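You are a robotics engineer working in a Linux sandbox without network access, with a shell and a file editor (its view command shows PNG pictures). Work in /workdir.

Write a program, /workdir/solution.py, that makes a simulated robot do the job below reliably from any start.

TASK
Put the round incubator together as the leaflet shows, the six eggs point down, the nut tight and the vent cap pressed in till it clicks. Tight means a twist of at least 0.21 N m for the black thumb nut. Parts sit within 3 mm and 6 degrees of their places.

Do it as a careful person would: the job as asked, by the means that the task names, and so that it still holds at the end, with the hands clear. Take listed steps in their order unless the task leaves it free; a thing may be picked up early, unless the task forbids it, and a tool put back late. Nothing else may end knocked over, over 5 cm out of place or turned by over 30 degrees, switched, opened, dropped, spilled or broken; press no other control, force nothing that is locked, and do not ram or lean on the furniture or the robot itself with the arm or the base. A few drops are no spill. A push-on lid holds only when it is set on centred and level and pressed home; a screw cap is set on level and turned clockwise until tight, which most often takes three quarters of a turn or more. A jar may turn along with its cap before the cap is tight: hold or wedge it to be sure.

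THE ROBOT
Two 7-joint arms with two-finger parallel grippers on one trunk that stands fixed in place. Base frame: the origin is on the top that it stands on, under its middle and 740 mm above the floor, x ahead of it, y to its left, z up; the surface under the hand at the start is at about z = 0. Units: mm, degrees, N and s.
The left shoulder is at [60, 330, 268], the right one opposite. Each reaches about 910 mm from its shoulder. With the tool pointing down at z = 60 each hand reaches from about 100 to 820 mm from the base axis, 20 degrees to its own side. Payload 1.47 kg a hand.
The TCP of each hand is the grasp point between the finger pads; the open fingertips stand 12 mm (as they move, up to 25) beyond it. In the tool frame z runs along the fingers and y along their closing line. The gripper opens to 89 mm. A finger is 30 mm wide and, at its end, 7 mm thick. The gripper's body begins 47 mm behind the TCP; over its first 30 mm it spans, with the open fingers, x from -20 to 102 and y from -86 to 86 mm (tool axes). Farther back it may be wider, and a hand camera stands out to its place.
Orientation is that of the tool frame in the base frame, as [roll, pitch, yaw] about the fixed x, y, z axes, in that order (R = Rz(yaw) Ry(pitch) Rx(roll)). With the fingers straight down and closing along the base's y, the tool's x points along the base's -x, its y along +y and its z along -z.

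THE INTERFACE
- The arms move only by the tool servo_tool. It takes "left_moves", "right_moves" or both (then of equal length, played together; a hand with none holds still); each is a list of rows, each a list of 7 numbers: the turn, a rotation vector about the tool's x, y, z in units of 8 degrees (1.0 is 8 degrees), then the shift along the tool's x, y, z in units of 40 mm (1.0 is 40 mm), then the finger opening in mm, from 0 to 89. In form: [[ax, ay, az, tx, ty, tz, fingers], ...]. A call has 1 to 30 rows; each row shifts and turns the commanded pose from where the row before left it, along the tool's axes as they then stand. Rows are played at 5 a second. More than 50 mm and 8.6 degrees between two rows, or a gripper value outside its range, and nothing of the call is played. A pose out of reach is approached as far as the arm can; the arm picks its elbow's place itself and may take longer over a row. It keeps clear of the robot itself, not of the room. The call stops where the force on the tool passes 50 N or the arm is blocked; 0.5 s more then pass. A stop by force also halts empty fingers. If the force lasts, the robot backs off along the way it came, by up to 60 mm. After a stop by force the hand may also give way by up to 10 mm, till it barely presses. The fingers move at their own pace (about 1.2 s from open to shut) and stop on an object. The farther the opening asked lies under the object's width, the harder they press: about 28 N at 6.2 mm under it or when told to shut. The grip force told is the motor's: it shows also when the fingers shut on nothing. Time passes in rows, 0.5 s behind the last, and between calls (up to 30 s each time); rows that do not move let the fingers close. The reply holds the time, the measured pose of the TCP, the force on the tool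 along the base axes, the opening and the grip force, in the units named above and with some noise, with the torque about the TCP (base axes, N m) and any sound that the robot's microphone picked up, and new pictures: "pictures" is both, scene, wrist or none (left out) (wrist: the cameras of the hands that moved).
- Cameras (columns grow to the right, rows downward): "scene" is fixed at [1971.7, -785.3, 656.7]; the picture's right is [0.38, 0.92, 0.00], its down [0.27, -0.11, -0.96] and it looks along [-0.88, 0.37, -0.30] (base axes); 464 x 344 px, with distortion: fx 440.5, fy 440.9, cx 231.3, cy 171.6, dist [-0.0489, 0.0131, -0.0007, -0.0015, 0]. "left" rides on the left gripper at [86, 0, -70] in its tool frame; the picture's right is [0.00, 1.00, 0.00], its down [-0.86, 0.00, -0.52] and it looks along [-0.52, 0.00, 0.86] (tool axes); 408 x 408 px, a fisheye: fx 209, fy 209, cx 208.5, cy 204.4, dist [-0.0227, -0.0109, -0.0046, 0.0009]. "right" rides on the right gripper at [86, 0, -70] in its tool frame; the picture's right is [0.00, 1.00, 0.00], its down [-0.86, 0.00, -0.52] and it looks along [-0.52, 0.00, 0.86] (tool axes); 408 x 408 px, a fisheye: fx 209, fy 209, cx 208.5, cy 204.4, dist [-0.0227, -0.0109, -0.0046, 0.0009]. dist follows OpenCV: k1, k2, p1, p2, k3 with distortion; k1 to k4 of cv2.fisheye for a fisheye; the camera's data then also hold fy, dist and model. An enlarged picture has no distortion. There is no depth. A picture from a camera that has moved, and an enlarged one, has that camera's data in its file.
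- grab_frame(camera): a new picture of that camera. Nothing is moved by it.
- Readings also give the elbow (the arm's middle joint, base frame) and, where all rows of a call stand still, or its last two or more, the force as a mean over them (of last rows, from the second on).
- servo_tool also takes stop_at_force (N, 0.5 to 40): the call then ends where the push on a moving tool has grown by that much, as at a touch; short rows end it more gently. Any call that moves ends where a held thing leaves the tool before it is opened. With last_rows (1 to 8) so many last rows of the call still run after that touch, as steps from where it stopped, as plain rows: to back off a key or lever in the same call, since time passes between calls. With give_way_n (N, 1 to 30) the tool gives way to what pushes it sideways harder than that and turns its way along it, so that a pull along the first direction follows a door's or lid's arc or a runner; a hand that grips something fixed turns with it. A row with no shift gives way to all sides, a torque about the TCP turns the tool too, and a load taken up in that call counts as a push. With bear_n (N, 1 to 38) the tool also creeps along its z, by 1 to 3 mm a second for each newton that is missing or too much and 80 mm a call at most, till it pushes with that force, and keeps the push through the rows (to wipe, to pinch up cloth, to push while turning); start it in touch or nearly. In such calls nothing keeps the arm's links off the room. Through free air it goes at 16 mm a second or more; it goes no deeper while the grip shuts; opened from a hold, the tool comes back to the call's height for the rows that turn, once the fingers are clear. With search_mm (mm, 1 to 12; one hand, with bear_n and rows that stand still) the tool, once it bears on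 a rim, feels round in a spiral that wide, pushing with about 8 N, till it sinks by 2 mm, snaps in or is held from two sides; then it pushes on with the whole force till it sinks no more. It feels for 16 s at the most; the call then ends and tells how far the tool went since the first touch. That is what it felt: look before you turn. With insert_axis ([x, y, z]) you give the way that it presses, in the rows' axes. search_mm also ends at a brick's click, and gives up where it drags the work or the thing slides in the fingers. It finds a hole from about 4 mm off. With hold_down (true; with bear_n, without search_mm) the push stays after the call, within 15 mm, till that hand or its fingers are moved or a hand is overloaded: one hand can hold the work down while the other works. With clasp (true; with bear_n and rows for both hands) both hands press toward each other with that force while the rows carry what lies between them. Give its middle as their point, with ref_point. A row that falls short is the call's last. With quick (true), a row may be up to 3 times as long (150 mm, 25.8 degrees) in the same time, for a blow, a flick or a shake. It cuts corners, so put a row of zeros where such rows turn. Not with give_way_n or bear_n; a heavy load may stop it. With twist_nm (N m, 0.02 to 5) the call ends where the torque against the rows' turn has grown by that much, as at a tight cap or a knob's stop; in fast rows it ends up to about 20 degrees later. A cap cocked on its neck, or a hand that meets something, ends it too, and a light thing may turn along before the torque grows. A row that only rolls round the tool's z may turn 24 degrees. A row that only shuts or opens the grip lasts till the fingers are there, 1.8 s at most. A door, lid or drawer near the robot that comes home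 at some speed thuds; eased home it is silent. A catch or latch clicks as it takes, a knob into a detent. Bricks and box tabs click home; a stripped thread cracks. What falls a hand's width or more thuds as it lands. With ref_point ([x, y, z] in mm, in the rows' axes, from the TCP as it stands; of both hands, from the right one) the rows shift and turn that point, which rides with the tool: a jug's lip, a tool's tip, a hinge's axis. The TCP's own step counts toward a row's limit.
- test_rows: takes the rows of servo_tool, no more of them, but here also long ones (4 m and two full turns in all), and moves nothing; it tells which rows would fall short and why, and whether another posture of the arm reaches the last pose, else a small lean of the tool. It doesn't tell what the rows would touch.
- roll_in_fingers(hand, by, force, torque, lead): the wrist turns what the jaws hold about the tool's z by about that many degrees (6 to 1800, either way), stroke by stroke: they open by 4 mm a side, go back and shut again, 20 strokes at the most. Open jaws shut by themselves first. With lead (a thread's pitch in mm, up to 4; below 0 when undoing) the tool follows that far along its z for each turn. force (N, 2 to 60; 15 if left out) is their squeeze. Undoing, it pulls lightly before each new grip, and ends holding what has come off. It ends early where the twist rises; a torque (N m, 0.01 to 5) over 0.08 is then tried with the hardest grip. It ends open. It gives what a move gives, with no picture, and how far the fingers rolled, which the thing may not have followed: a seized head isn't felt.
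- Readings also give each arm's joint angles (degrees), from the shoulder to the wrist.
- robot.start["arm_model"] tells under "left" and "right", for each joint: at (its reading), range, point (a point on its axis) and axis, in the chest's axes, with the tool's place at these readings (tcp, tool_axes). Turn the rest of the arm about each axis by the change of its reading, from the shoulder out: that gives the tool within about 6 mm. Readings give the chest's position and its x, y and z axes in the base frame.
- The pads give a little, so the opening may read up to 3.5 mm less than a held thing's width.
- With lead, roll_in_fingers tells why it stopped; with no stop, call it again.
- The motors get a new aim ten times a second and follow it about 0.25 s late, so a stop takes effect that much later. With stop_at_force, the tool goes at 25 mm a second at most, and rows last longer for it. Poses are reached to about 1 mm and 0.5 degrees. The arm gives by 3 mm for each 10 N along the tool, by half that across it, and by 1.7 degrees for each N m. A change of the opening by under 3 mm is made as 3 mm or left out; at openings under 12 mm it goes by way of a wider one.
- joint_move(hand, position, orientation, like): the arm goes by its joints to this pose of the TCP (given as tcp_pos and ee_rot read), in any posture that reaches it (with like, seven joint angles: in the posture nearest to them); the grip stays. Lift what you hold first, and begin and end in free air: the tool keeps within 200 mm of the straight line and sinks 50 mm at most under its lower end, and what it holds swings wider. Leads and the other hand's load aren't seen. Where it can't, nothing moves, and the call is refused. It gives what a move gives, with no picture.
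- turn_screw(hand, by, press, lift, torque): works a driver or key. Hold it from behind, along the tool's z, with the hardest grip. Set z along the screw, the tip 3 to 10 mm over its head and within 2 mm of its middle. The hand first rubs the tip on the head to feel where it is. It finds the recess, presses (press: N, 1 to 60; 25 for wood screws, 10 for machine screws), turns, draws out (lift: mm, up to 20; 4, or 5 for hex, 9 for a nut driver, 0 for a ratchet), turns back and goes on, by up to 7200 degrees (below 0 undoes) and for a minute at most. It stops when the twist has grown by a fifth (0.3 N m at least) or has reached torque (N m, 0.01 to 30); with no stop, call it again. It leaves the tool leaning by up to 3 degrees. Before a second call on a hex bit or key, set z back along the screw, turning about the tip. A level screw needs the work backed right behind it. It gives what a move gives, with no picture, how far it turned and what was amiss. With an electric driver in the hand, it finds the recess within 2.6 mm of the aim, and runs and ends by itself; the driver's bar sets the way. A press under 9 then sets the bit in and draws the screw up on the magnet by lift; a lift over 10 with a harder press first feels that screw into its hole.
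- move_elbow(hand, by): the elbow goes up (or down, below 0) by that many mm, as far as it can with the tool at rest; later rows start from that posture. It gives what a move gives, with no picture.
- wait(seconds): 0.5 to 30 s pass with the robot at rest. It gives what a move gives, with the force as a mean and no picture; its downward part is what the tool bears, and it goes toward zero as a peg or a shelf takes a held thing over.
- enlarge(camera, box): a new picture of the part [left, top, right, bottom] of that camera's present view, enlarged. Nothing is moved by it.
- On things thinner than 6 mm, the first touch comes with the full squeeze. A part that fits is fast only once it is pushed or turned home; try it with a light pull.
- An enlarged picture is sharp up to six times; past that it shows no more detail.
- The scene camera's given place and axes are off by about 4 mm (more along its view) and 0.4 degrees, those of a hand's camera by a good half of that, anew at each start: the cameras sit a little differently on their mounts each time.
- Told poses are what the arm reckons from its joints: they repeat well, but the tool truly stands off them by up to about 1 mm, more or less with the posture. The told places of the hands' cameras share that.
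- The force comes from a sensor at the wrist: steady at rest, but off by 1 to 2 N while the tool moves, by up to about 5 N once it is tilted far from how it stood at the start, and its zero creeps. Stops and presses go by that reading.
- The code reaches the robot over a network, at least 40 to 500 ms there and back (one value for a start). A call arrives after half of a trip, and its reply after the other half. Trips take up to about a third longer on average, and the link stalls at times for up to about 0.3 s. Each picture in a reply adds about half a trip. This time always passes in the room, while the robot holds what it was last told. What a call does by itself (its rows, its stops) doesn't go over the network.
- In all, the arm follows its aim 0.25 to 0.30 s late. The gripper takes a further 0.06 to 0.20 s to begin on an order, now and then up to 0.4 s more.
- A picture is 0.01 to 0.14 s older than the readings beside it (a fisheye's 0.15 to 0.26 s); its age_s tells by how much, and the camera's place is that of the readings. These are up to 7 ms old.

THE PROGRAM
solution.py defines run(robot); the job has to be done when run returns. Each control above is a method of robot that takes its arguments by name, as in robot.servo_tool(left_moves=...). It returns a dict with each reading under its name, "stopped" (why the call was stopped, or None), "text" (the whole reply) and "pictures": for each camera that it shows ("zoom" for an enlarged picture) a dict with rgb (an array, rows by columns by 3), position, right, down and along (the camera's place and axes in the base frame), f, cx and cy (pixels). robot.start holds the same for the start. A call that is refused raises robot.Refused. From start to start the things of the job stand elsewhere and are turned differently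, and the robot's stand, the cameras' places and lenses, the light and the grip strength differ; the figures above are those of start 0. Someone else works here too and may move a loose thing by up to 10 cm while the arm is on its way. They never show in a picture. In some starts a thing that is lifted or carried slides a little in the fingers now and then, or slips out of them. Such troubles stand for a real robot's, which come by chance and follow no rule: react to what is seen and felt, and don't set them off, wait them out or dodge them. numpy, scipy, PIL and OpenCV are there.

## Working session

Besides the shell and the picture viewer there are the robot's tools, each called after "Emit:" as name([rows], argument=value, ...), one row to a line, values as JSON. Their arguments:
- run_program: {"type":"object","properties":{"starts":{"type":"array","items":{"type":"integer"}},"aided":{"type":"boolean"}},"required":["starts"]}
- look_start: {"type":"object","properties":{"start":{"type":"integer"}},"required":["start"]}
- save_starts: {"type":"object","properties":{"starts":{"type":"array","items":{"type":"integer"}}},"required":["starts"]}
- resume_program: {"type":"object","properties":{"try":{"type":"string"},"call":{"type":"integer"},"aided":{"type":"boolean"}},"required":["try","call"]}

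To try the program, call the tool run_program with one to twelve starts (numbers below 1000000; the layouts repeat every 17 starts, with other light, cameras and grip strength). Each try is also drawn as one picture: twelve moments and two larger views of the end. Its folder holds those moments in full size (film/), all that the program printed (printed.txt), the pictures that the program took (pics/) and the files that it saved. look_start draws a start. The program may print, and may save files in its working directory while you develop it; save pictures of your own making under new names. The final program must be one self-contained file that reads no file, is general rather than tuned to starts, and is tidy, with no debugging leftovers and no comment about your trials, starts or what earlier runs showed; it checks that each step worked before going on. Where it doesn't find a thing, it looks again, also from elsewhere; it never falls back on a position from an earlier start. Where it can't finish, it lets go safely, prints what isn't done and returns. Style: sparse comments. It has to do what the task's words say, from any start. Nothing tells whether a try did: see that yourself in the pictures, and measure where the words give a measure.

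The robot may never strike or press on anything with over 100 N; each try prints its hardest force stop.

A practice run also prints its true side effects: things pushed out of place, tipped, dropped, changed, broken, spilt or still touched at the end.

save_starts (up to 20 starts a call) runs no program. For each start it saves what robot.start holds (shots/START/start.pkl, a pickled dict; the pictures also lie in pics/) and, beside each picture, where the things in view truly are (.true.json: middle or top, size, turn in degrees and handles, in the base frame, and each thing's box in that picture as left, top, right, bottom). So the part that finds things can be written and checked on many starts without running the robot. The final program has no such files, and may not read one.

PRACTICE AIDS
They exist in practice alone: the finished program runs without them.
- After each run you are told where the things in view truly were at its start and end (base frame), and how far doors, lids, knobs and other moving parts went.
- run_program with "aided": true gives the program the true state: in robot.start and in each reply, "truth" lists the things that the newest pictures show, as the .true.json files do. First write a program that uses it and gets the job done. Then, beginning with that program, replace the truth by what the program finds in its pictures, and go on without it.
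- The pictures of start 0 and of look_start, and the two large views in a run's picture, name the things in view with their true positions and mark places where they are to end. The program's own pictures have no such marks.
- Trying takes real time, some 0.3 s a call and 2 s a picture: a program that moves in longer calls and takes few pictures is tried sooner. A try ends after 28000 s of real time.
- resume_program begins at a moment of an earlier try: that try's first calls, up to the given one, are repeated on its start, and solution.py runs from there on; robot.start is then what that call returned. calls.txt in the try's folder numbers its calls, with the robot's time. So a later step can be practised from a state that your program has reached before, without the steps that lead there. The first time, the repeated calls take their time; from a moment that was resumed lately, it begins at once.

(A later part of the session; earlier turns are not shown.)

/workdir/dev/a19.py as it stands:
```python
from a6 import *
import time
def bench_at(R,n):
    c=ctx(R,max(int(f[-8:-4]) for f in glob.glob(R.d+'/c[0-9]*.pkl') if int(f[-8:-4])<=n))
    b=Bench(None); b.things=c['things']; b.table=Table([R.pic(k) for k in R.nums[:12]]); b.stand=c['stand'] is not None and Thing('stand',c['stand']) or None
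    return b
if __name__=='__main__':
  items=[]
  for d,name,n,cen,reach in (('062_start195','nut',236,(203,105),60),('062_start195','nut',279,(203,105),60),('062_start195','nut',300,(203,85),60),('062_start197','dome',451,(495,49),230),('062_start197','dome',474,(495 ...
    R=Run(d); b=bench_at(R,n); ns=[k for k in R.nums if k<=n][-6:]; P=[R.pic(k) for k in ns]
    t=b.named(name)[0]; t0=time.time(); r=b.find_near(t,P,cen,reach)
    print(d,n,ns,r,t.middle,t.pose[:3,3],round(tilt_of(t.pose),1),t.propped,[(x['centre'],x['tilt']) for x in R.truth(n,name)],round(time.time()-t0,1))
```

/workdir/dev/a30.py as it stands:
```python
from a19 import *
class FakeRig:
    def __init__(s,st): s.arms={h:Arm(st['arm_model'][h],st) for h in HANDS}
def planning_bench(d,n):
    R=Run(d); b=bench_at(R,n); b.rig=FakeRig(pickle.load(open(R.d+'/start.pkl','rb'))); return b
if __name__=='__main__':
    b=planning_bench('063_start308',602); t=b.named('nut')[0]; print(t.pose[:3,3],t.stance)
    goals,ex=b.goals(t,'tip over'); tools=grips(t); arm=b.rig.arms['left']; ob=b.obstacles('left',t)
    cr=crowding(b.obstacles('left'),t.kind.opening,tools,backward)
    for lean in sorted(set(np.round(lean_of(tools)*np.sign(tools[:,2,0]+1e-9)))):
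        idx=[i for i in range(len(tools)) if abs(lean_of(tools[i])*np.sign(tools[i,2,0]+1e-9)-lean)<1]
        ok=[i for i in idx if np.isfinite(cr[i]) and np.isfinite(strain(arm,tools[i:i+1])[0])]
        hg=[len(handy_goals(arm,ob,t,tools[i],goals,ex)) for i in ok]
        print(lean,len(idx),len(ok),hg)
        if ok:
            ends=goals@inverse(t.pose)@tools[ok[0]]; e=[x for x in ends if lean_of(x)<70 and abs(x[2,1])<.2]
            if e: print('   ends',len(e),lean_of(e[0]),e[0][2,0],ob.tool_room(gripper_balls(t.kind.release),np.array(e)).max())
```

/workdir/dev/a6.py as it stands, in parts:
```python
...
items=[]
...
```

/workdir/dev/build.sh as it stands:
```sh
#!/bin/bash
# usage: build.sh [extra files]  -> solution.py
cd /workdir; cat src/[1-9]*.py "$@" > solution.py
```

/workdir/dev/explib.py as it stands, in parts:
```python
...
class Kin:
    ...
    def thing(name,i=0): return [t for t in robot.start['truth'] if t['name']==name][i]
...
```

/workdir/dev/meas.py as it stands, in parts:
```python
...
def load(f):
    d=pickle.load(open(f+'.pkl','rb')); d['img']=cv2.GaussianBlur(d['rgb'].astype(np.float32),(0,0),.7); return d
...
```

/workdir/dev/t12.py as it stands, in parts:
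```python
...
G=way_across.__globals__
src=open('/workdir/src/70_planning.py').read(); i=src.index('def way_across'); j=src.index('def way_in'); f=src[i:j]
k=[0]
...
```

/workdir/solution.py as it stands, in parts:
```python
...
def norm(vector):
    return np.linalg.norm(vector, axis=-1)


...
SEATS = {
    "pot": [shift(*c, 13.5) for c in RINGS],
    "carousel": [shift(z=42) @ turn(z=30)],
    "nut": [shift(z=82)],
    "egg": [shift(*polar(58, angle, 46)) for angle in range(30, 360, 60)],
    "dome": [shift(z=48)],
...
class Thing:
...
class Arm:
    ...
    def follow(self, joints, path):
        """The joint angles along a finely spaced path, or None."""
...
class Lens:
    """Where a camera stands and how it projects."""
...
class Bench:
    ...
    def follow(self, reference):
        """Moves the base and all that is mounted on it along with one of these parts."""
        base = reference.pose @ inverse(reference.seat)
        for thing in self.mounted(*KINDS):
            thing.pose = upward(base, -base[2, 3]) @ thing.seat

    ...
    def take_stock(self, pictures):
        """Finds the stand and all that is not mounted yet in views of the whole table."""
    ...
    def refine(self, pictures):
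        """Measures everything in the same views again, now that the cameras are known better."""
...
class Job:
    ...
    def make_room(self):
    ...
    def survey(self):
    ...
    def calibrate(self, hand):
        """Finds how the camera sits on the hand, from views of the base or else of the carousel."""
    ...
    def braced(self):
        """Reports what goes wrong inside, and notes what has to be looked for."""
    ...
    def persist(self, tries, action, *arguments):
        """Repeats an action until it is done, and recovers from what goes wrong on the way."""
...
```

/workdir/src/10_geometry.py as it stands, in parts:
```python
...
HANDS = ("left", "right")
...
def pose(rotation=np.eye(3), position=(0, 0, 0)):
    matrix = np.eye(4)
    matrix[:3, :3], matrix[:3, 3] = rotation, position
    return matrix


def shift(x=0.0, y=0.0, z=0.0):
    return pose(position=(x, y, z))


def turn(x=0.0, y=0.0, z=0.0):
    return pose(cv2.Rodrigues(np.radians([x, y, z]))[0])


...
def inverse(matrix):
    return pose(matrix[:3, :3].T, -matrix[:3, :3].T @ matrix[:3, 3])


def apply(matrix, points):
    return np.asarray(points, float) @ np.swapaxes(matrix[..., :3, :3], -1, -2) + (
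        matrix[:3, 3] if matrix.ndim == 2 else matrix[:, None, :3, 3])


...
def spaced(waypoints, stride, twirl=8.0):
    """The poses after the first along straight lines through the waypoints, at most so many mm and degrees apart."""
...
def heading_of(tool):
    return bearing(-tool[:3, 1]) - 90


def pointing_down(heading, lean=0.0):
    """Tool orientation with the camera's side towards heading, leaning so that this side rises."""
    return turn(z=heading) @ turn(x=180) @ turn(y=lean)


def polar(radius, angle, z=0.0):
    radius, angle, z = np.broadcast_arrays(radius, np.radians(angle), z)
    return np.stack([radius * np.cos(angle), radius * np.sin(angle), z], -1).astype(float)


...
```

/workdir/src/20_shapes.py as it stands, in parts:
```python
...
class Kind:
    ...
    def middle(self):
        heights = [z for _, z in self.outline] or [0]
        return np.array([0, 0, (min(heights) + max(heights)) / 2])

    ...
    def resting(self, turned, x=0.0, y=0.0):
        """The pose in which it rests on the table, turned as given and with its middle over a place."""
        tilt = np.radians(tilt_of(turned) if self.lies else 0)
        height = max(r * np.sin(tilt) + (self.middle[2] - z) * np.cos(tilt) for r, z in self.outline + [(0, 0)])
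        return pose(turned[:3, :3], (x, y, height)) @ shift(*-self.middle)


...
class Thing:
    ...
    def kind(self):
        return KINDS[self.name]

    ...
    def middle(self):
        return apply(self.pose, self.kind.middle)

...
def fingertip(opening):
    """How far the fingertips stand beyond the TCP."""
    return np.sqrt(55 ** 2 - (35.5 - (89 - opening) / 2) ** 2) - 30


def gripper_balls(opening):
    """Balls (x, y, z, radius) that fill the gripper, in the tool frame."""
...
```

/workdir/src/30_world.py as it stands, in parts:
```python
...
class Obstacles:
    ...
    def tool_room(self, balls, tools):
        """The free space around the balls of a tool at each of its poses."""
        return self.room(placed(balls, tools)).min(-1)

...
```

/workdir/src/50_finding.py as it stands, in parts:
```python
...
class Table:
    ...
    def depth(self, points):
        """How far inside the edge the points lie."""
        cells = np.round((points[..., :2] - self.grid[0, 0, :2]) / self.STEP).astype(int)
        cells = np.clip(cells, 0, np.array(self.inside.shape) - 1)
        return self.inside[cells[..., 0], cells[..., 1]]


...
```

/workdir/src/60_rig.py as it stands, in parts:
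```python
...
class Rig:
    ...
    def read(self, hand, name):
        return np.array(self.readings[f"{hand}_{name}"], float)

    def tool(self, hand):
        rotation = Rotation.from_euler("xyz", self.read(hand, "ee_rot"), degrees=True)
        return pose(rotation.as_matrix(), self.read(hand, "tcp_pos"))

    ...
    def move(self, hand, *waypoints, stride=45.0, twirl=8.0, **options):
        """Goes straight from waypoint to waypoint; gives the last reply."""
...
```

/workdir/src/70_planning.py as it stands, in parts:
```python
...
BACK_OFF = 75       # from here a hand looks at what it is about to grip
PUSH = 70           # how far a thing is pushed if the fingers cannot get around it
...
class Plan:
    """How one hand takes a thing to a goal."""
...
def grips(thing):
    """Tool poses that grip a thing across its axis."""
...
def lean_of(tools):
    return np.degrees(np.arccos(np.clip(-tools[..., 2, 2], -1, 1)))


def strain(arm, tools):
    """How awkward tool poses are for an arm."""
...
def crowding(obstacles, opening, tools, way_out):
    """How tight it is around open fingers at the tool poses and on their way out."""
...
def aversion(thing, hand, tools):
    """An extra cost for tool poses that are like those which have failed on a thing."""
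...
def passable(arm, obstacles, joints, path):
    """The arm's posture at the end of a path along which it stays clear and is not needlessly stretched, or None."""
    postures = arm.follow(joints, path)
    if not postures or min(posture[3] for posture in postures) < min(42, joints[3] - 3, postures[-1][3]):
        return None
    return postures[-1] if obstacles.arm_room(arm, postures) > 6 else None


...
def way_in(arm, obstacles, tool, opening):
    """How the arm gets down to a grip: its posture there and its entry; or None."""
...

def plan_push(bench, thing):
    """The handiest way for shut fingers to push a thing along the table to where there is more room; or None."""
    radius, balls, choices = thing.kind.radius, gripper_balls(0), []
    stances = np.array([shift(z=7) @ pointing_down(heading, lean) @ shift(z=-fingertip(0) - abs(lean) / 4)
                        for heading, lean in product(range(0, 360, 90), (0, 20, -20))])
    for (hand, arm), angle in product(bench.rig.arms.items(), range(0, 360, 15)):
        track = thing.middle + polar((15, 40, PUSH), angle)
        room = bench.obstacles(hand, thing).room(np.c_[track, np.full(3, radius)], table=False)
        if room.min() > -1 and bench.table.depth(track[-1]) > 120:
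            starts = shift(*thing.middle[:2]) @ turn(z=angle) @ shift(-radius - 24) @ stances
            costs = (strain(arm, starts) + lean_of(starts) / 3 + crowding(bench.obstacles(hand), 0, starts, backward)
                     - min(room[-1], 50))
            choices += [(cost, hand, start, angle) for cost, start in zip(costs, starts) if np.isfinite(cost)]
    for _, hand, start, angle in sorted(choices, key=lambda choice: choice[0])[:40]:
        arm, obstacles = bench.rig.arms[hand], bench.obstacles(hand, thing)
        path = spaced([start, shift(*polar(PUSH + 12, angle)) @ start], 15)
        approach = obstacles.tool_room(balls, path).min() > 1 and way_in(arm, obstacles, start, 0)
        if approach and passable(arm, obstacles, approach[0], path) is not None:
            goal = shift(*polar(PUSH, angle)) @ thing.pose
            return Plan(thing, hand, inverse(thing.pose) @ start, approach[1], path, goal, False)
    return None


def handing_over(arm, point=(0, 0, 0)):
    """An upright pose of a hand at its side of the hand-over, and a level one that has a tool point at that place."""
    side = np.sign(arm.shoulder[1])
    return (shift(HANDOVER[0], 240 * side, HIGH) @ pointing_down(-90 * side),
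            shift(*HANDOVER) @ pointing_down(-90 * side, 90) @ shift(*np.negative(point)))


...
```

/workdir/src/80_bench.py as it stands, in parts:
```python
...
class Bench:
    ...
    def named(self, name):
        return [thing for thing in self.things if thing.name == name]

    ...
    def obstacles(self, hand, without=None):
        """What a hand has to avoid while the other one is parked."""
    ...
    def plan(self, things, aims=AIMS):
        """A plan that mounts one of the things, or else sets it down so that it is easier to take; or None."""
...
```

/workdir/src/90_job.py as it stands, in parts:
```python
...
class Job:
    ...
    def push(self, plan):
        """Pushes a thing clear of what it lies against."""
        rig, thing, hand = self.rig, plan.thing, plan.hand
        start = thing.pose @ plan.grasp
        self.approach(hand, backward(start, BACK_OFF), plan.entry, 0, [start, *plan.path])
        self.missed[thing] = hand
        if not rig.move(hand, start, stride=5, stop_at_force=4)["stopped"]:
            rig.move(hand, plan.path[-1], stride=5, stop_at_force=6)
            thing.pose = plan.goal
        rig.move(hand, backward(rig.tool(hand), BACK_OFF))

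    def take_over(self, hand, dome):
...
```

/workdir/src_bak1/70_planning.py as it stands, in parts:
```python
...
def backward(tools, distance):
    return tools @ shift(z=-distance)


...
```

```bash
cd /workdir; grep -n "column" src/*.py; cat > dev/g1.py <<'EOF'
from a30 import *
b=planning_bench('065_start222',432)
print([(t.name,t.middle.round(),t.seat is not None) for t in b.things]); print(b.rig.arms['right'].column, b.rig.arms['right'].shoulder)
eggs=b.named('egg'); t=[e for e in eggs if e.seat is None][0]
b.things=[x for x in b.things if x.name!='egg' or x is t]
t.pose=t.kind.resting(turn(y=90),60,-243); print(t.middle,t.stance)
t0=time.time(); print(b.plan([t]),time.time()-t0); t0=time.time(); print(plan_push(b,t),time.time()-t0)
tools=grips(t)
for h,arm in b.rig.arms.items():
    s=strain(arm,tools); c=crowding(b.obstacles(h),t.opening,tools,backward)
    print(h,len(tools),np.isfinite(s).sum(),np.isfinite(c).sum(),(np.isfinite(s)&np.isfinite(c)).sum(), b.obstacles(h).tool_room(gripper_balls(t.opening),tools).max())
    radius=t.kind.radius
    for angle in range(0,360,15):
        track=t.middle+polar((15,40,PUSH),angle)
        room=b.obstacles(h,t).room(np.c_[track,np.full(3,radius)],table=False)
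        st=[(hd,ln) for hd,ln in product(range(0,360,30),(0,20,-20,35,-35,50,-42))]
        stances=np.array([shift(z=7)@pointing_down(hd,ln)@shift(z=-fingertip(0)-abs(ln)/4) for hd,ln in st])
        starts=shift(*t.middle[:2])@turn(z=angle)@shift(-radius-24)@stances
        s=strain(arm,starts); c=crowding(b.obstacles(h),0,starts,backward); ok=np.isfinite(s)&np.isfinite(c)
        print('  ',angle,room.round(),round(float(b.table.depth(track[-1]))),np.isfinite(s).sum(),np.isfinite(c).sum(),[st[i] for i in np.flatnonzero(ok)][:12])
EOF
cd dev; python g1.py
```

```text
src/20_shapes.py:178:        self.column = np.array([(*self.shoulder[:2], 0, 64, 0, 14, 0), (*self.shoulder[:2], 0, 50, 0, 200, 0),
src/40_pictures.py:60:            rows, columns = np.indices(green.shape)
src/40_pictures.py:61:            self.clear[np.hypot(columns - data["cx"], rows - data["cy"]) > 218] = 0
src/60_rig.py:99:            picture.hide_solids(arm.column)
src/80_bench.py:42:        fixed = np.vstack([MAST, other.column + (0, 0, 0, 25, 0, 0, 0), balls_as_solids(body + (0, 0, 0, BERTH))])
src/80_bench.py:44:        return Obstacles(things, self.stand and self.stand.pose, fixed, self.rig.arms[hand].column)
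src/80_bench.py:92:        return [np.array(column) for column in zip(*goals)]
src/80_bench.py:131:                           + [arm.column for arm in self.rig.arms.values()])
[('base', array([473.,  38.,  28.]), True), ('carousel', array([473.,  38.,  44.]), True), ('dome', array([276., -36.,  85.]), False), ('holder', array([241., 131.,   0.]), False), ('pot', array([427.,  13.,  26.]), True), ('pot', array([517.,  12.,  26.]), True), ('pot', array([473.,  90.,  26.]), True), ('cap', array([811., 126.,  13.]), False), ('egg', array([ 96., 103.,  27.]), False), ('egg', array([502.,  88.,  73.]), True), ('egg', array([415.,  38.,  73.]), False), ('egg', array([531.,  38.,  73.]), True), ('egg', array([444.,  89.,  73.]), True), ('egg', array([648., -45.,  21.]), False), ('nut', array([473.,  38.,  85.]), True)]
[[  60.13 -330.08    0.     64.      0.     14.      0.  ]
 [  60.13 -330.08    0.     50.      0.    200.      0.  ]
 [  60.13 -330.08    0.     75.    190.    340.     50.  ]] [  60.13 -330.08  267.9 ]
[  60.   -243.     21.11] lying
None 0.09656214714050293
None 0.1136164665222168
left 180 180 0 0 -21.106765747070312
   0 [-14. -11.   3.] 185 71 7 [(120, -35), (120, -42), (150, -35), (150, -42), (180, -35), (300, 50)]
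   15 [-13.  -4.  16.] 205 67 4 [(90, -42), (120, -35), (120, -42), (300, 50)]
   30 [-12.   3.  27.] 220 66 0 []
   45 [-9.  9. 36.] 235 64 0 []
   60 [-8. 14. 42.] 250 64 0 []
   75 [-7. 17. 46.] 245 63 0 []
   90 [-6. 18. 47.] 225 63 0 []
   105 [-7. 17. 46.] 205 63 0 []
   120 [-8. 14. 42.] 190 64 0 []
   135 [-9. 10. 36.] 175 64 0 []
   150 [-11.   4.  27.] 165 66 0 []
   165 [-13.  -4.  16.] 153 67 2 [(210, -42), (270, -42)]
   180 [-14. -11.   3.] 150 71 5 [(180, -35), (180, -42), (210, -35), (210, -42)]
   195 [-14. -14. -11.] 150 71 6 [(150, -42), (180, -35), (180, -42), (210, -35), (240, -35), (240, -42)]
   210 [-15. -21. -16.] 145 74 7 [(150, -42), (180, -35), (210, -35), (270, -42), (300, -42)]
   225 [-19. -31. -34.] 135 73 9 [(0, 50), (30, 50), (120, -42), (150, -35), (150, -42), (210, -35), (210, -42), (270, -42), (300, -42)]
   240 [-22. -40. -42.] 120 75 6 [(0, 50), (120, -42), (150, -35), (180, -35), (240, -35), (270, -42)]
   255 [-23. -42. -42.] 118 75 8 [(120, -42), (150, -35), (180, -35), (180, -42), (240, -35), (240, -42), (270, -42), (330, 50)]
   270 [-24. -42. -42.] 115 75 7 [(60, 50), (150, -35), (150, -42), (240, -35), (240, -42), (270, -42), (330, 50)]
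   285 [-23. -42. -42.] 120 75 9 [(30, 50), (90, -42), (120, -35), (120, -42), (210, -35), (210, -42), (240, -35), (240, -42), (270, -42)]
   300 [-22. -40. -42.] 125 75 10 [(30, 50), (90, -42), (120, -35), (120, -42), (180, -35), (210, -35), (210, -42), (240, -35), (240, -42), (300, 50)]
   315 [-19. -31. -34.] 140 73 8 [(0, 50), (90, -42), (180, -35), (180, -42), (210, -35), (210, -42), (240, -35), (240, -42)]
   330 [-16. -21. -16.] 150 74 6 [(90, -42), (150, -35), (150, -42), (180, -35), (180, -42), (210, -35)]
   345 [-14. -14. -11.] 170 71 6 [(120, -35), (150, -35), (150, -42), (180, -35), (210, -35), (330, 50)]
right 180 20 2 0 1.2071028899068388
   0 [ 4. 11. 27.] 185 10 25 [(60, -42), (90, -35), (90, -42), (120, -35), (120, -42), (150, -35), (150, -42)]
   15 [ 8. 20. 40.] 205 6 15 [(90, -42), (120, -42)]
   30 [11. 28. 51.] 220 3 11 [(90, -42), (120, -42)]
   45 [14. 34. 60.] 235 2 6 [(90, -42)]
   60 [16. 39. 67.] 250 0 0 []
   75 [17. 41. 71.] 245 0 0 []
   90 [18. 42. 72.] 225 0 0 []
   105 [17. 41. 71.] 205 0 0 []
   120 [16. 39. 67.] 190 0 0 []
   135 [14. 34. 61.] 175 2 6 [(270, -42)]
   150 [11. 28. 52.] 165 3 15 [(240, -42), (270, -42)]
   165 [ 8. 20. 40.] 153 6 19 [(0, 50), (210, -42), (270, -42)]
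   180 [ 4. 12. 27.] 150 10 25 [(0, 50), (180, -42), (210, -35), (210, -42), (240, -35), (270, -35), (270, -42)]
   195 [ 1.  2. 12.] 150 10 33 [(120, 50), (180, -42), (210, -35), (240, -35), (240, -42), (270, -35), (300, -42), (330, 50)]
   210 [-3. -8. -4.] 145 12 38 [(90, 35), (120, 50), (150, -42), (180, -35), (210, -35), (240, -35), (240, -42), (270, -35), (270, -42), (330, 50)]
   225 [ -6. -14. -14.] 135 16 43 [(90, 35), (90, 50), (120, 50), (150, -35), (150, -42), (210, -35), (210, -42), (270, -35), (270, -42), (300, 50), (330, 35), (330, 50)]
   240 [ -8. -15. -27.] 120 14 49 [(90, 50), (120, -42), (150, -35), (180, -35), (240, -35), (270, -42), (300, 50), (330, 35), (330, 50)]
   255 [-10. -22. -42.] 118 14 52 [(60, 35), (90, 50), (120, -42), (150, -35), (180, -35), (180, -42), (240, -35), (240, -42), (270, -42), (300, 50)]
   270 [-10. -24. -42.] 115 16 51 [(60, 35), (60, 50), (90, 50), (120, -35), (150, -35), (150, -42), (240, -35), (240, -42), (270, 50), (300, 35), (300, 50)]
   285 [-10. -22. -42.] 120 14 50 [(90, -42), (120, -35), (120, -42), (210, -35), (210, -42), (240, -42), (270, 50), (300, 35), (300, 50)]
   300 [ -8. -15. -27.] 125 14 50 [(30, 35), (30, 50), (90, -42), (120, -35), (120, -42), (180, -35), (210, -35), (210, -42), (240, -42), (270, 50)]
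   315 [ -6. -14. -14.] 140 16 40 [(30, 35), (90, -35), (90, -42), (180, -35), (180, -42), (210, -35), (210, -42), (240, 50), (270, 35), (270, 50)]
   330 [-3. -8. -4.] 150 12 33 [(90, -35), (90, -42), (150, -35), (150, -42), (180, -35), (180, -42), (240, 50), (270, 35)]
   345 [ 1.  2. 12.] 170 10 28 [(60, -42), (90, -35), (120, -35), (150, -35), (150, -42), (240, 50)]
```

```bash
cd /workdir; python - <<'EOF'
p='src/70_planning.py'; s=open(p).read()
a=s.index('def plan_push'); b=s.index('def handing_over')
new='''def plan_push(bench, thing):
    """The handiest way for shut fingers to push a thing along the table to where there is more room; or None."""
    radius, balls = thing.kind.radius, gripper_balls(0)
    upright, slanting = product(range(0, 360, 90), (0, 20, -20)), product(range(0, 360, 15), (35, 50, -30, -42))
    for ways in (upright, slanting):
        stances = np.array([shift(z=7) @ pointing_down(heading, lean) @ shift(z=-fingertip(0) - abs(lean) / 4)
                            for heading, lean in ways])
        choices = []
        for (hand, arm), angle in product(bench.rig.arms.items(), range(0, 360, 15)):
            track = np.c_[thing.middle + polar((15, 40, PUSH), angle), np.full(3, radius)]
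            room = np.max([bench.obstacles(either, thing).room(track, table=False) for either in HANDS], 0)
            if room.min() > -1 and bench.table.depth(track[-1, :3]) > 120:
                starts = shift(*thing.middle[:2]) @ turn(z=angle) @ shift(-radius - 24) @ stances
                costs = (strain(arm, starts) + lean_of(starts) / 3 - min(room[-1], 50)
                         + crowding(bench.obstacles(hand), 0, starts, backward))
                choices += [(cost, hand, start, angle) for cost, start in zip(costs, starts) if np.isfinite(cost)]
        for _, hand, start, angle in sorted(choices, key=lambda choice: choice[0])[:40]:
            arm, obstacles = bench.rig.arms[hand], bench.obstacles(hand, thing)
            path = spaced([start, shift(*polar(PUSH + 12, angle)) @ start], 15)
            approach = obstacles.tool_room(balls, path).min() > 1 and way_in(arm, obstacles, start, 0)
            if approach and passable(arm, obstacles, approach[0], path) is not None:
                goal = shift(*polar(PUSH, angle)) @ thing.pose
                return Plan(thing, hand, inverse(thing.pose) @ start, approach[1], path, goal, False)
    return None


'''
open('/tmp/old_push.py','w').write(s[a:b].replace('def plan_push','def old_push'))
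open(p,'w').write(s[:a]+new+s[b:])
EOF
head -12 dev/a6.py; cat > dev/g2.py <<'EOF'
from a30 import *
exec(open('/tmp/old_push.py').read())
b=planning_bench('065_start222',432)
eggs=b.named('egg'); t=[e for e in eggs if e.seat is None][0]
b.things=[x for x in b.things if x.name!='egg' or x is t]
def d(p):
    if not p: return None
    g=p.thing.pose@p.grasp
    return p.hand, round(float(lean_of(g))), round(heading_of(g)), apply(p.goal,t.kind.middle).round()[:2]
for c,r,angles in (((60,-330),86,range(-30,181,30)),((60,330),86,range(-180,31,30)),((0,0),70,range(-120,121,40))):
  for a in angles:
    x,y,_=polar(r,a)+(*c,0)
    t.pose=t.kind.resting(turn(z=a+90)@turn(y=90),x,y)
    t0=time.time(); p=b.plan([t]); t1=time.time(); o=old_push(b,t); t2=time.time(); n=plan_push(b,t); t3=time.time()
    print(c,a,t.middle.round()[:2],round(float(b.table.depth(t.middle))),'plan',d(p),'old',d(o),'new',d(n),round(t1-t0,1),round(t3-t2,1),flush=True)
EOF
cd dev; timeout 400 python g2.py
```

```text
from rp import *
items=[]
def cpic(R,c):
    p=R.pic(c['n']); p.eye=Eye(c['mount'],p.eye.casts); t=min([x for x in c['things'] if x.name==c['name']],key=lambda x:norm(x.pose[:3,3]-c['pose'][:3,3]))
    b=Bench(None); b.things=c['things']; t.pose=c['pose']; p.blockers=b.blockers(t); return p,t
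if __name__=='__main__':
  for d,ns in (('020_start0',(101,139,192,200,215,224,246,283,311,320,430,437)),):
    R=Run(d)
    for n in ns:
        if n==101: p=R.pic(102); t=Thing('base',shift(369.2,-61.8)@turn(z=-90.3)); c=dict(name='base',why='cal')
        else: c=ctx(R,n); c['n']=n; p,t=cpic(R,c)
        m=fit(t,[p],freedoms(2,2,1,yaw=1),(3,2,1.5,1,.7))
(60, -330) -30 [ 134. -373.] 55 plan None old None new ('right', 42, -60, array([ 153., -305.])) 0.1 0.3
(60, -330) 0 [ 146. -330.] 100 plan None old None new ('right', 42, -30, array([ 181., -269.])) 0.1 0.4
(60, -330) 30 [ 134. -287.] 145 plan None old None new ('right', 42, 0, array([ 134., -217.])) 0.1 0.5
(60, -330) 60 [ 103. -256.] 175 plan None old None new ('right', 42, 90, array([ 173., -256.])) 0.1 0.7
(60, -330) 90 [  60. -244.] 185 plan None old None new ('right', 42, 60, array([  -1., -209.])) 0.1 0.7
(60, -330) 120 [  17. -256.] 170 plan None old None new ('right', 42, -240, array([  78., -221.])) 0.1 0.6
(60, -330) 150 [ -14. -287.] 140 plan None old None new ('right', 42, -255, array([  35., -238.])) 0.1 0.5
(60, -330) 180 [ -26. -330.] 95 plan None old None new None 0.1 0.4
(60, 330) -180 [-26. 330.] 90 plan None old None new None 0.1 0.4
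(60, 330) -150 [-14. 287.] 135 plan None old None new ('left', 42, -105, array([ 35., 238.])) 0.1 0.5
(60, 330) -120 [ 17. 256.] 166 plan None old None new ('left', 42, -120, array([ 78., 221.])) 0.1 0.6
(60, 330) -90 [ 60. 244.] 180 plan None old None new ('left', 42, -90, array([ -8., 226.])) 0.1 0.7
(60, 330) -60 [103. 256.] 170 plan None old None new ('left', 42, 0, array([ 85., 188.])) 0.1 0.7
(60, 330) -30 [134. 287.] 140 plan None old None new ('left', 42, 0, array([116., 219.])) 0.1 0.5
(60, 330) 0 [146. 330.] 95 plan None old None new ('left', 42, 30, array([181., 269.])) 0.1 0.4
(60, 330) 30 [134. 373.] 50 plan None old None new None 0.1 0.3
(0, 0) -120 [-35. -61.] 135 plan None old None new None 0.1 0.4
(0, 0) -80 [ 12. -69.] 180 plan None old None new None 0.1 0.8
(0, 0) -40 [ 54. -45.] 225 plan None old None new ('right', 35, -195, array([  36., -113.])) 0.1 0.7
(0, 0) 0 [70.  0.] 239 plan None old None new ('right', 35, -150, array([105., -61.])) 0.1 0.7
(0, 0) 40 [54. 45.] 220 plan None old None new ('left', 35, -165, array([ 36., 113.])) 0.1 0.7
(0, 0) 80 [12. 69.] 175 plan None old None new ('left', 50, -165, array([-37., 118.])) 0.1 0.6
(0, 0) 120 [-35.  61.] 130 plan None old None new None 0.1 0.4
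```

```bash
cd /workdir; python - <<'EOF'
p='src/70_planning.py'; s=open(p).read()
s=s.replace('''                costs = (strain(arm, starts) + lean_of(starts) / 3 - min(room[-1], 50)
                         + crowding(bench.obstacles(hand), 0, starts, backward))
''','''                costs = strain(arm, starts) + lean_of(starts) / 3 + crowding(bench.obstacles(hand), 0, starts, backward)
                costs += aversion(thing, hand, starts) - min(room[-1], 50) - min(track[-1, 0], 200) / 2
''')
open(p,'w').write(s)
p='src/90_job.py'; s=open(p).read()
s=s.replace('''        start = thing.pose @ plan.grasp
        self.approach(hand, backward(start, BACK_OFF), plan.entry, 0, [start, *plan.path])
''','''        start = thing.pose @ plan.grasp
        thing.refused.append((hand, start))
        self.approach(hand, backward(start, BACK_OFF), plan.entry, 0, [start, *plan.path])
''')
s=s.replace('''            thing.pose = plan.goal
        rig.move(hand, backward(rig.tool(hand), BACK_OFF))
''','''            thing.pose, thing.refused = plan.goal, []
        rig.move(hand, backward(rig.tool(hand), BACK_OFF))
''')
open(p,'w').write(s)
EOF
cat > dev/g3.py <<'EOF'
from a30 import *
b=planning_bench('065_start222',432)
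eggs=b.named('egg'); t=[e for e in eggs if e.seat is None][0]
b.things=[x for x in b.things if x.name!='egg' or x is t]
def d(p):
    if not p: return None
    g=p.thing.pose@p.grasp
    return p.hand, round(float(lean_of(g))), round(heading_of(g)), apply(p.goal,t.kind.middle).round()[:2]
for c,r,angles in (((60,-330),86,range(-30,181,30)),((60,330),86,range(-150,1,30)),((0,0),70,range(-80,81,40))):
  for a in angles:
    x,y,_=polar(r,a)+(*c,0)
    t.pose=t.kind.resting(turn(z=a+90)@turn(y=90),x,y); out=[]
    for k in range(4):
        p=b.plan([t])
        if p: out.append(('GRIP',d(p))); break
        n=plan_push(b,t); out.append(d(n))
        if not n: break
        t.pose=n.goal
    print(round(x),round(y),out,flush=True)
EOF
cd dev; timeout 400 python g3.py; grep -l "^def run" *.py | xargs ls -t | head -8
```

```text
134 -373 [('right', 42, -60, array([ 153., -305.])), ('GRIP', ('right', 44, 60, array([ 320., -280.])))]
146 -330 [('right', 42, -45, array([ 195., -281.])), ('GRIP', ('right', 55, -90, array([ 320., -280.])))]
134 -287 [('right', 42, 75, array([ 202., -305.])), ('GRIP', ('right', 30, -60, array([ 320., -280.])))]
103 -256 [('right', 42, 90, array([ 173., -256.])), ('GRIP', ('right', 30, -30, array([ 320., -280.])))]
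60 -244 [('right', 42, 90, array([ 128., -226.])), ('GRIP', ('right', 39, 0, array([ 320., -280.])))]
17 -256 [('right', 42, -240, array([  78., -221.])), ('GRIP', ('right', 44, 30, array([ 320., -280.])))]
-14 -287 [('right', 42, -255, array([  35., -238.])), ('GRIP', ('right', 44, 60, array([ 320., -280.])))]
-26 -330 [None]
-14 287 [('left', 42, -105, array([ 35., 238.])), ('GRIP', ('left', 42, -60, array([380., 320.])))]
17 256 [('left', 42, -120, array([ 78., 221.])), ('GRIP', ('left', 39, -210, array([320., 320.])))]
60 244 [('left', 42, -90, array([128., 226.])), ('GRIP', ('left', 39, 0, array([380., 320.])))]
103 256 [('left', 42, 0, array([ 85., 188.])), ('GRIP', ('left', 55, -150, array([320., 320.])))]
134 287 [('left', 42, 0, array([116., 219.])), ('GRIP', ('left', 39, -120, array([320., 320.])))]
146 330 [('left', 42, 45, array([195., 281.])), ('GRIP', ('left', 30, -90, array([320., 320.])))]
12 -69 [None]
54 -45 [('right', 35, -195, array([  36., -113.])), ('GRIP', ('right', 33, 50, array([ 440., -220.])))]
70 0 [('right', 35, -150, array([105., -61.])), ('GRIP', ('right', 16, 90, array([ 320., -280.])))]
54 45 [('left', 35, -165, array([ 36., 113.])), ('GRIP', ('left', 15, -230, array([320., 320.])))]
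12 69 [('left', 50, -165, array([-37., 118.])), ('GRIP', ('left', 12, -10, array([380., 320.])))]
e29.py
dbg.py
e25.py
e24.py
e22.py
e23.py
e21.py
e20.py
```

```bash
cd /workdir; for f in e25 e24 e22; do echo "== $f"; cat dev/$f.py; done; sed -n 1,50p src/60_rig.py; grep -n "^SEATS" -A9 src/20_shapes.py
```

```text
== e25

def run(robot):
    job=resumed_job(robot,RUN,N0); b=job.bench
    for t in b.named('egg'):
        if t.seat is None: b.book(t)
    job.unchecked=set(b.mounted('egg')); job.parked={'left'} if job.rig.tool('left')[2,3]>300 else {'right'}
    la=Job.look_around
    print(job.persist(8,job.mount_eggs)); job.make_room()
== e24

def run(robot):
    job=resumed_job(robot,RUN,N0); b=job.bench
    for name in SEATS:
        for t in b.named(name):
            if t.seat is None and b.on_base(t) and name in BOOK: b.book(t)
    print(job.persist(8,job.mount,WHAT)); job.make_room()
== e22

def run(robot):
    job=resumed_job(robot,'054_start170',417); rig=job.rig; hand='right'; b=job.bench
    b.book(b.named('dome')[0])
    rig.opening[hand]=34
    p=b.plan(b.named('cap')); t=rig.tool(hand)
    print(t[:3,3]); print(np.array([np.r_[q[:3,3],heading_of(q),lean_of(q)] for q in p.path]))
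    rows=rig.rows(hand, spaced([t,*p.path],30))
    print(np.array(rows[:3]))
    print(rig.call('test_rows',right_moves=rows)['text'][:400])
    r=rig.move(hand,*p.path,stride=30); print(rig.tool(hand)[:3,3],rig.joints(hand),[l for l in r['text'].split('\n') if 'reach' in l])


# ---------------------------------------------------------------- the controls

class Rig:
    """The robot's controls in terms of poses and pictures."""

    def __init__(self, robot):
        self.robot, self.readings = robot, robot.start
        self.arms = {hand: Arm(robot.start["arm_model"][hand], robot.start) for hand in HANDS}
        self.eyes = {camera: Eye() for camera in (*HANDS, "scene")}
        self.lenses = {hand: Lens(robot.start["pictures"][hand], self.eyes[hand], self.tool(hand)) for hand in HANDS}
        self.opening = dict.fromkeys(HANDS, 89.0)
        self.crashes = 0            # how often something was heard to break

    def call(self, control, **arguments):
        try:
            reply = getattr(self.robot, control)(**arguments)
        except self.robot.Refused as refusal:
            raise Trouble(f"{control} was refused: {refusal}") from refusal
        self.readings = {**self.readings, **reply}
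        self.crashes += "crash" in str(reply.get("heard"))
        return reply

    def read(self, hand, name):
        return np.array(self.readings[f"{hand}_{name}"], float)

    def tool(self, hand):
        rotation = Rotation.from_euler("xyz", self.read(hand, "ee_rot"), degrees=True)
        return pose(rotation.as_matrix(), self.read(hand, "tcp_pos"))

    def joints(self, hand):
        return self.read(hand, "joint angles")

    def width(self, hand):
        return float(self.read(hand, "gripper_width"))

    def gripping(self, hand):
        return self.read(hand, "grip_force") > 4 and self.width(hand) > 15

    def rows(self, hand, path):
        steps = [inverse(a) @ b for a, b in zip([self.tool(hand), *path], path)]
        return [[*(rotation_vector(step) / 8).tolist(), *(step[:3, 3] / 40).tolist(), float(self.opening[hand])]
                for step in steps]

    def move(self, hand, *waypoints, stride=45.0, twirl=8.0, **options):
        """Goes straight from waypoint to waypoint; gives the last reply."""
        rows = self.rows(hand, spaced([self.tool(hand), *waypoints], stride, twirl))
        rows.append([0.0] * 6 + rows[-1][6:])
        for first in range(0, len(rows), 30):
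81:SEATS = {
82-    "pot": [shift(*c, 13.5) for c in RINGS],
83-    "carousel": [shift(z=42) @ turn(z=30)],
84-    "nut": [shift(z=82)],
85-    "egg": [shift(*polar(58, angle, 46)) for angle in range(30, 360, 60)],
86-    "dome": [shift(z=48)],
87-    "cap": [shift(z=135)],
88-}
89-GUIDES = {"pot": "base", "carousel": "base", "nut": "carousel", "egg": "carousel", "dome": "carousel", "cap": "dome"}
90-COUNTS = {"base": 1, "carousel": 1, "dome": 1, "pot": 3, "cap": 1, "egg": 6, "nut": 1}
```

```bash
cd /workdir; grep -l "def resumed_job" dev/*.py; cat $(grep -l "def resumed_job" dev/*.py | head -1); ls runs/083_start1038/pics | head -12; cat runs/083_start1038/pics/000_left.json; ls shots | tr '\n' ' '
```

```text
dev/x.py

import pickle as _pk, re
np.set_printoptions(precision=1, suppress=True, linewidth=220, legacy='1.25')
def resumed(robot, run):
    st=_pk.load(open(f'/workdir/runs/{run}/start.pkl','rb'))
    robot.start={**st,**robot.start,'pictures':st['pictures']}
    rig=Rig(robot); rig.lenses={h:Lens(st['pictures'][h],rig.eyes[h],pose(Rotation.from_euler('xyz',st[h+'_ee_rot'],degrees=True).as_matrix(),st[h+'_tcp_pos'])) for h in HANDS}
    return rig
import glob as _glob
def _tool(st,h): return pose(Rotation.from_euler('xyz',st[h+'_ee_rot'],degrees=True).as_matrix(),st[h+'_tcp_pos'])
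def resumed_job(robot, run, n):
    d=f'/workdir/runs/{run}'; st=_pk.load(open(d+'/start.pkl','rb'))
    robot.start={**st,**robot.start,'pictures':st['pictures']}
    job=Job(robot); rig=job.rig; log=open(d+'/log.txt').read()
    rig.lenses={h:Lens(st['pictures'][h],rig.eyes[h],_tool(st,h)) for h in HANDS}
    for h,m in re.findall(r'calibrate (\w+) \[[^\]]*\] \[([^\]]*)\]',log): rig.eyes[h].mount=np.array(m.split(),float)
    P=[]
    for f in sorted(_glob.glob(d+'/p[0-9]*.pkl'))[:12]:
        v=_pk.load(open(f,'rb')); s=v['state']; h=v['hand']; p=Picture(v,rig.eyes[h],_tool(s,h)); p.hide_solids(MAST)
        for g,arm in rig.arms.items():
            p.hide_gripper(_tool(s,g),s[g+'_gripper_width']); p.hide_balls(arm.link_balls(np.array(s[g+'_joint angles']))[7*(g==h):]); p.hide_solids(arm.column)
        p.learn_cast(); P.append(p)
    b=job.bench; b.table=Table(P)
    c=_pk.load(open([f for f in sorted(_glob.glob(d+'/c[0-9]*.pkl')) if int(f[-8:-4])<=n][-1],'rb'))
    b.things=[Thing(*x) for x in c['things']]
    b.stand=Thing('stand',c['stand']) if c.get('stand') is not None else find_stand(P,b.table)
    for h in HANDS: rig.opening[h]=min(89,rig.width(h))
    return job
000_left.json
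000_left.png
000_right.json
000_right.png
000_scene.json
000_scene.png
009_left.json
009_left.png
012_left.json
012_left.png
016_left.json
016_left.png
{"position": [324.8, 348.3, 335.5], "right": [-0.0008, 1.0, -0.0004], "down": [0.8551, 0.0009, 0.5184], "along": [0.5184, -0.0, -0.8551], "f": 209.0, "cx": 208.5, "cy": 204.4, "fy": 209.0, "dist": [-0.0227, -0.0109, -0.0046, 0.0009], "model": "fisheye", "age_s": 0.226}0 1 10 11 12 13 14 15 16 18 2 21 23 26 28 29 3 33 35 4 40 45 5 52 57 6 7 8 9 
```

Emit:
save_starts(starts=[1038])

```text
shots/1038: start.pkl, pics/000_scene.true.json, pics/000_right.true.json, pics/000_left.true.json
```

```bash
cd /workdir; python - <<'EOF'
import json,glob
for s in ('0','1038'):
    f=glob.glob(f'shots/{s}/**/*scene*.true.json',recursive=True)[0]
    j=json.load(open(f)); j=j if isinstance(j,list) else j.get('things',j)
    for t in j: print(s,{k:v for k,v in t.items() if k in('name','centre','yaw','tilt','top','turn')})
EOF
head -c 1500 runs/065_start222/log.txt
```

```text
0 {'name': 'round incubator base', 'centre': [420.0, -53.0, 46.0], 'yaw': 0.0, 'tilt': 0}
0 {'name': 'water pot', 'centre': [429.0, 99.0, 13.0], 'yaw': -82.0, 'tilt': 0}
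0 {'name': 'water pot', 'centre': [416.0, -295.0, 13.0], 'yaw': 166.0, 'tilt': 0}
0 {'name': 'water pot', 'centre': [52.0, 111.0, 13.0], 'yaw': 13.0, 'tilt': 0}
0 {'name': 'egg carousel', 'centre': [181.0, -25.0, 17.0], 'yaw': -7.0, 'tilt': 0}
0 {'name': 'hatching egg', 'centre': [589.0, -67.0, 31.0], 'yaw': 0.0, 'tilt': 0}
0 {'name': 'hatching egg', 'centre': [672.0, -195.0, 27.0], 'yaw': 57.0, 'tilt': 0}
0 {'name': 'hatching egg', 'centre': [517.0, -274.0, 27.0], 'yaw': -169.0, 'tilt': 0}
0 {'name': 'hatching egg', 'centre': [802.0, -112.0, 27.0], 'yaw': -90.0, 'tilt': 0}
0 {'name': 'hatching egg', 'centre': [692.0, -321.0, 27.0], 'yaw': 13.0, 'tilt': 0}
0 {'name': 'hatching egg', 'centre': [425.0, -220.0, 27.0], 'yaw': -91.0, 'tilt': 0}
0 {'name': 'clear dome', 'centre': [634.0, 80.0, 48.0], 'yaw': -1.0, 'tilt': 0}
0 {'name': 'black thumb nut', 'centre': [328.0, -311.0, 9.0], 'yaw': 57.0, 'tilt': 0}
0 {'name': 'vent cap', 'centre': [48.0, -239.0, 13.0], 'yaw': 148.0, 'tilt': 0}
0 {'name': 'hatching egg holder', 'centre': [655.0, -100.0, 13.0], 'yaw': 0.0, 'tilt': 0}
0 {'name': 'leaflet', 'centre': [423.0, 314.0, 133.0], 'yaw': 0.0, 'tilt': 0}
1038 {'name': 'round incubator base', 'centre': [474.0, 48.0, 46.0], 'yaw': 180.0, 'tilt': 0}
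1038 {'name': 'water pot', 'centre': [687.0, 176.0, 13.0], 'yaw': -77.0, 'tilt': 0}
1038 {'name': 'water pot', 'centre': [605.0, -39.0, 13.0], 'yaw': -179.0, 'tilt': 0}
1038 {'name': 'water pot', 'centre': [618.0, 110.0, 13.0], 'yaw': 161.0, 'tilt': 0}
1038 {'name': 'egg carousel', 'centre': [796.0, -38.0, 17.0], 'yaw': 121.0, 'tilt': 0}
1038 {'name': 'hatching egg', 'centre': [648.0, -46.0, 21.0], 'yaw': -64.0, 'tilt': 84}
1038 {'name': 'hatching egg', 'centre': [97.0, 103.0, 27.0], 'yaw': 49.0, 'tilt': 0}
1038 {'name': 'hatching egg', 'centre': [151.0, 216.0, 27.0], 'yaw': 109.0, 'tilt': 0}
1038 {'name': 'hatching egg', 'centre': [311.0, 156.0, 32.0], 'yaw': 176.0, 'tilt': 16}
1038 {'name': 'hatching egg', 'centre': [415.0, 266.0, 27.0], 'yaw': -23.0, 'tilt': 0}
1038 {'name': 'hatching egg', 'centre': [297.0, 225.0, 27.0], 'yaw': -80.0, 'tilt': 0}
1038 {'name': 'clear dome', 'centre': [277.0, -36.0, 48.0], 'yaw': -150.0, 'tilt': 0}
1038 {'name': 'black thumb nut', 'centre': [713.0, 355.0, 9.0], 'yaw': 148.0, 'tilt': 0}
1038 {'name': 'vent cap', 'centre': [810.0, 127.0, 13.0], 'yaw': 0.0, 'tilt': 0}
1038 {'name': 'hatching egg holder', 'centre': [242.0, 132.0, 13.0], 'yaw': 174.0, 'tilt': 0}
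  45.5 #41 stock [('base', [470.0, 36.0], 0), ('carousel', [792.0, -41.0], 0), ('dome', [272.0, -38.0], 0), ('holder', [238.0, 130.0], 0), ('pot', [603.0, -38.0], 0), ('pot', [612.0, 106.0], 0), ('pot', [682.0, 170.0], 0), ('cap', [807.0, 123.0], 0), ('egg', [294.0, 221.0], 0), ('egg', [148.0, 214.0], 0), ('egg', [93.0, 101.0], 0), ('egg', [412.0, 261.0], 0), ('egg', [307.0, 155.0], 0), ('egg', [644.0, -46.0], 0), ('nut', [710.0, 349.0], 0)] [ 793.8 -245.7   13.5] tilt 4.9 yaw 135.4
  72.5 #54 calibrate right [0.79 0.79 0.79] [ 2.74  0.49 -1.88 -0.07  0.   -0.04] [473.6  40.4   0. ] tilt 0.0 yaw 90.0
  92.8 #69 calibrate left [0.79 0.79 0.79] [ 1.26 -2.8   3.91  0.23 -0.01  0.05] [472.5  38.7   0. ] tilt 0.0 yaw 89.6
  92.8 #69 refined [('base', [473.0, 39.0], 0), ('carousel', [795.0, -40.0], 0), ('dome', [276.0, -36.0], 0), ('holder', [238.0, 130.0], 0), ('pot', [604.0, -38.0], 0), ('pot', [617.0, 106.0], 0), ('pot', [684.0, 173.0], 0), ('cap', [811.0, 126.0], 0), ('egg', [296.0, 224.0], 0), ('egg', [151.0, 216.0], 0), ('egg', [96.0, 103.0], 0), ('egg', [415.0, 265.0], 0), ('egg', [312.0, 156.0], 4), ('egg', [634.0, -69.0], 84), ('nut', [711.0, 351.0], 0)] [ 796.3 -246.3   16.9] tilt 4.8 yaw 135.3
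  92.8 #69 STAND 173 [ 796.3 -246.3   16.9] tilt 4.8 yaw 135.3 ('right', array([  0.,  53., 265.]), 51, '[ 796.3 -346.3    0. ] tilt 0.0 yaw -179.7')
 129.9 #77       truth leaflet [798.0, -345.0, 149.0] tilt 1 yaw -179.0
 132.9 #79     servo_tool {'stop_at_force': 3} stopped: stop
```

```bash
cd /workdir; cat > dev/e30.py <<'EOF'

def run(robot):
    st=_pk.load(open('/workdir/shots/1038/start.pkl','rb'))
    robot.start={**st,**robot.start,'pictures':st['pictures']}
    job=Job(robot); rig=job.rig; b=job.bench
    tool=lambda h: pose(Rotation.from_euler('xyz',st[h+'_ee_rot'],degrees=True).as_matrix(),st[h+'_tcp_pos'])
    rig.lenses={h:Lens(st['pictures'][h],rig.eyes[h],tool(h)) for h in HANDS}
    T=robot.grab_frame(camera='scene')['truth']
    print([(t['name'],t['centre'],t['tilt']) for t in T])
    tb=[t for t in T if 'base' in t['name']][0]
    base=Thing('base',shift(*tb['centre'][:2])@turn(z=tb['yaw']-90),np.eye(4)); b.things=[base]
    for name in ('pot','carousel','nut'):
        b.things+=[Thing(name,base.pose@s,s) for s in SEATS[name]]
    for s in SEATS['egg']:
        if any(t['name']=='hatching egg' and norm(np.array(t['centre'][:2])-(base.pose@s)[:2,3])<10 for t in T): b.things.append(Thing('egg',base.pose@s,s))
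    try:
        job.make_room(); P=job.survey(); b.take_stock(P)
        for h in HANDS[::-1]:
            with job.braced(): job.calibrate(h)
        b.follow(base); b.refine(P)
        print(job.persist(14,job.mount_eggs)); job.make_room()
    except Exception: print(_tb.format_exc())
EOF
dev/build.sh dev/dbg.py dev/e30.py; grep -n "^class Thing" -A8 solution.py; python -c "import ast;ast.parse(open('solution.py').read())"
```

```text
229:class Thing:
230-    name: str
231-    pose: np.ndarray
232-    seat: np.ndarray = None                         # its pose in the base's frame, once it is mounted
233-    refused: list = field(default_factory=list)     # tool poses that did not work where it lies now
234-
235-    @property
236-    def kind(self):
237-        return KINDS[self.name]
```

Emit:
resume_program(try="083_start1038", call=884, aided=true)

```text
start 1038: the program ran to its end; ended at 1690 s after 142 calls; force stops 10, the hardest at 77 N; side effects: none; picture: runs/085_start1038/film.png
truly, at the start (base frame, mm): round incubator base middle [474.0, 48.0, 46.0], turned 180.0 degrees; water pot middle [687.0, 176.0, 13.0], turned -77.0 degrees; water pot middle [605.0, -39.0, 13.0], turned -179.0 degrees; water pot middle [618.0, 110.0, 13.0], turned 161.0 degrees; egg carousel middle [796.0, -38.0, 17.0], turned 121.0 degrees; hatching egg middle [648.0, -46.0, 21.0], turned -64.0 degrees; hatching egg middle [97.0, 103.0, 27.0], turned 49.0 degrees; hatching egg middle [151.0, 216.0, 27.0], turned 109.0 degrees; hatching egg middle [311.0, 156.0, 32.0], turned 176.0 degrees; hatching egg middle [415.0, 266.0, 27.0], turned -23.0 degrees; hatching egg middle [297.0, 225.0, 27.0], turned -80.0 degrees; clear dome middle [277.0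, -36.0, 48.0], turned -150.0 degrees; black thumb nut middle [713.0, 355.0, 9.0], turned 148.0 degrees; vent cap middle [810.0, 127.0, 13.0], turned 0.0 degrees; hatching egg holder middle [242.0, 132.0, 13.0], turned 174.0 degrees
truly, at the end (base frame, mm): round incubator base middle [474.0, 48.0, 46.0], turned 180.0 degrees; egg carousel middle [474.0, 40.0, 59.0], turned 120.0 degrees; hatching egg middle [502.0, -10.0, 73.0], turned 59.0 degrees; hatching egg middle [321.0, -272.0, 21.0], turned -173.0 degrees; hatching egg middle [416.0, 41.0, 73.0], turned 167.0 degrees; hatching egg middle [446.0, 90.0, 73.0], turned -125.0 degrees; hatching egg middle [503.0, 90.0, 73.0], turned 6.0 degrees; hatching egg middle [532.0, 40.0, 73.0], turned -80.0 degrees; clear dome middle [277.0, -36.0, 48.0], turned -150.0 degrees; black thumb nut middle [473.0, 40.0, 85.0], turned 107.0 degrees; vent cap middle [810.0, 127.0, 13.0], turned 0.0 degrees
', [518.0, 14.0, 27.0], 0), ('egg carousel', [474.0, 40.0, 59.0], 0), ('hatching egg', [502.0, -10.0, 73.0], 0), ('hatching egg', [60.0, -243.0, 20.0], 84), ('hatching egg', [416.0, 41.0, 73.0], 0), ('hatching egg', [446.0, 90.0, 73.0], 0), ('hatching egg', [503.0, 90.0, 73.0], 0), ('hatching egg', [532.0, 40.0, 73.0], 0), ('clear dome', [277.0, -36.0, 48.0], 0), ('black thumb nut', [473.0, 40.0, 85.0], 0), ('vent cap', [810.0, 127.0, 13.0], 0)]
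the base is not where it was seen
the right arm cannot go the planned way
the right hand did not get through: stopped in row 7 (right hand): the force on the tool passed its limit at 50 N (the readings are from after the stop); the commanded pose is now the measured one
the right hand did not get through: stopped in row 7 (right hand): the force on the tool passed its limit at 50 N (the readings are from after the stop); the commanded pose is now the measured one
the right hand did not get through: stopped in row 2 (right hand): the force on the tool passed its limit at 50 N (the readings are from after the stop); the commanded pose is now the measured one
the right hand did not get through: stopped in row 7 (right hand): the force on the tool passed its limit at 50 N (the readings are from after the stop); the commanded pose is now the measured one
the right hand did not get through: stopped in row 3 (right hand): the force on the tool passed its limit at 77 N (the readings are from after the stop); the commanded pose is now the measured one
the right hand did not get through: stopped in row 7 (right hand): the force on the tool passed its limit at 50 N (the readings are from after the stop); the commanded pose is now the measured one
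the right hand did not get through: stopped in row 6 (right hand): the force on the tool passed its limit at 50 N (the readings are from after the stop); the commanded pose is now the measured one
the right hand did not get through: stopped in row 7 (right hand): the force on the tool passed its limit at 50 N (the readings are from after the stop); the commanded pose is now the measured one
the right hand did not get through: stopped in row 7 (right hand): the force on the tool passed its limit at 67 N (the readings are from after the stop); the commanded pose is now the measured one
the right hand did not get through: stopped in row 7 (right hand): the force on the tool passed its limit at 50 N (the readings are from after the stop); the commanded pose is now the measured one
False
```

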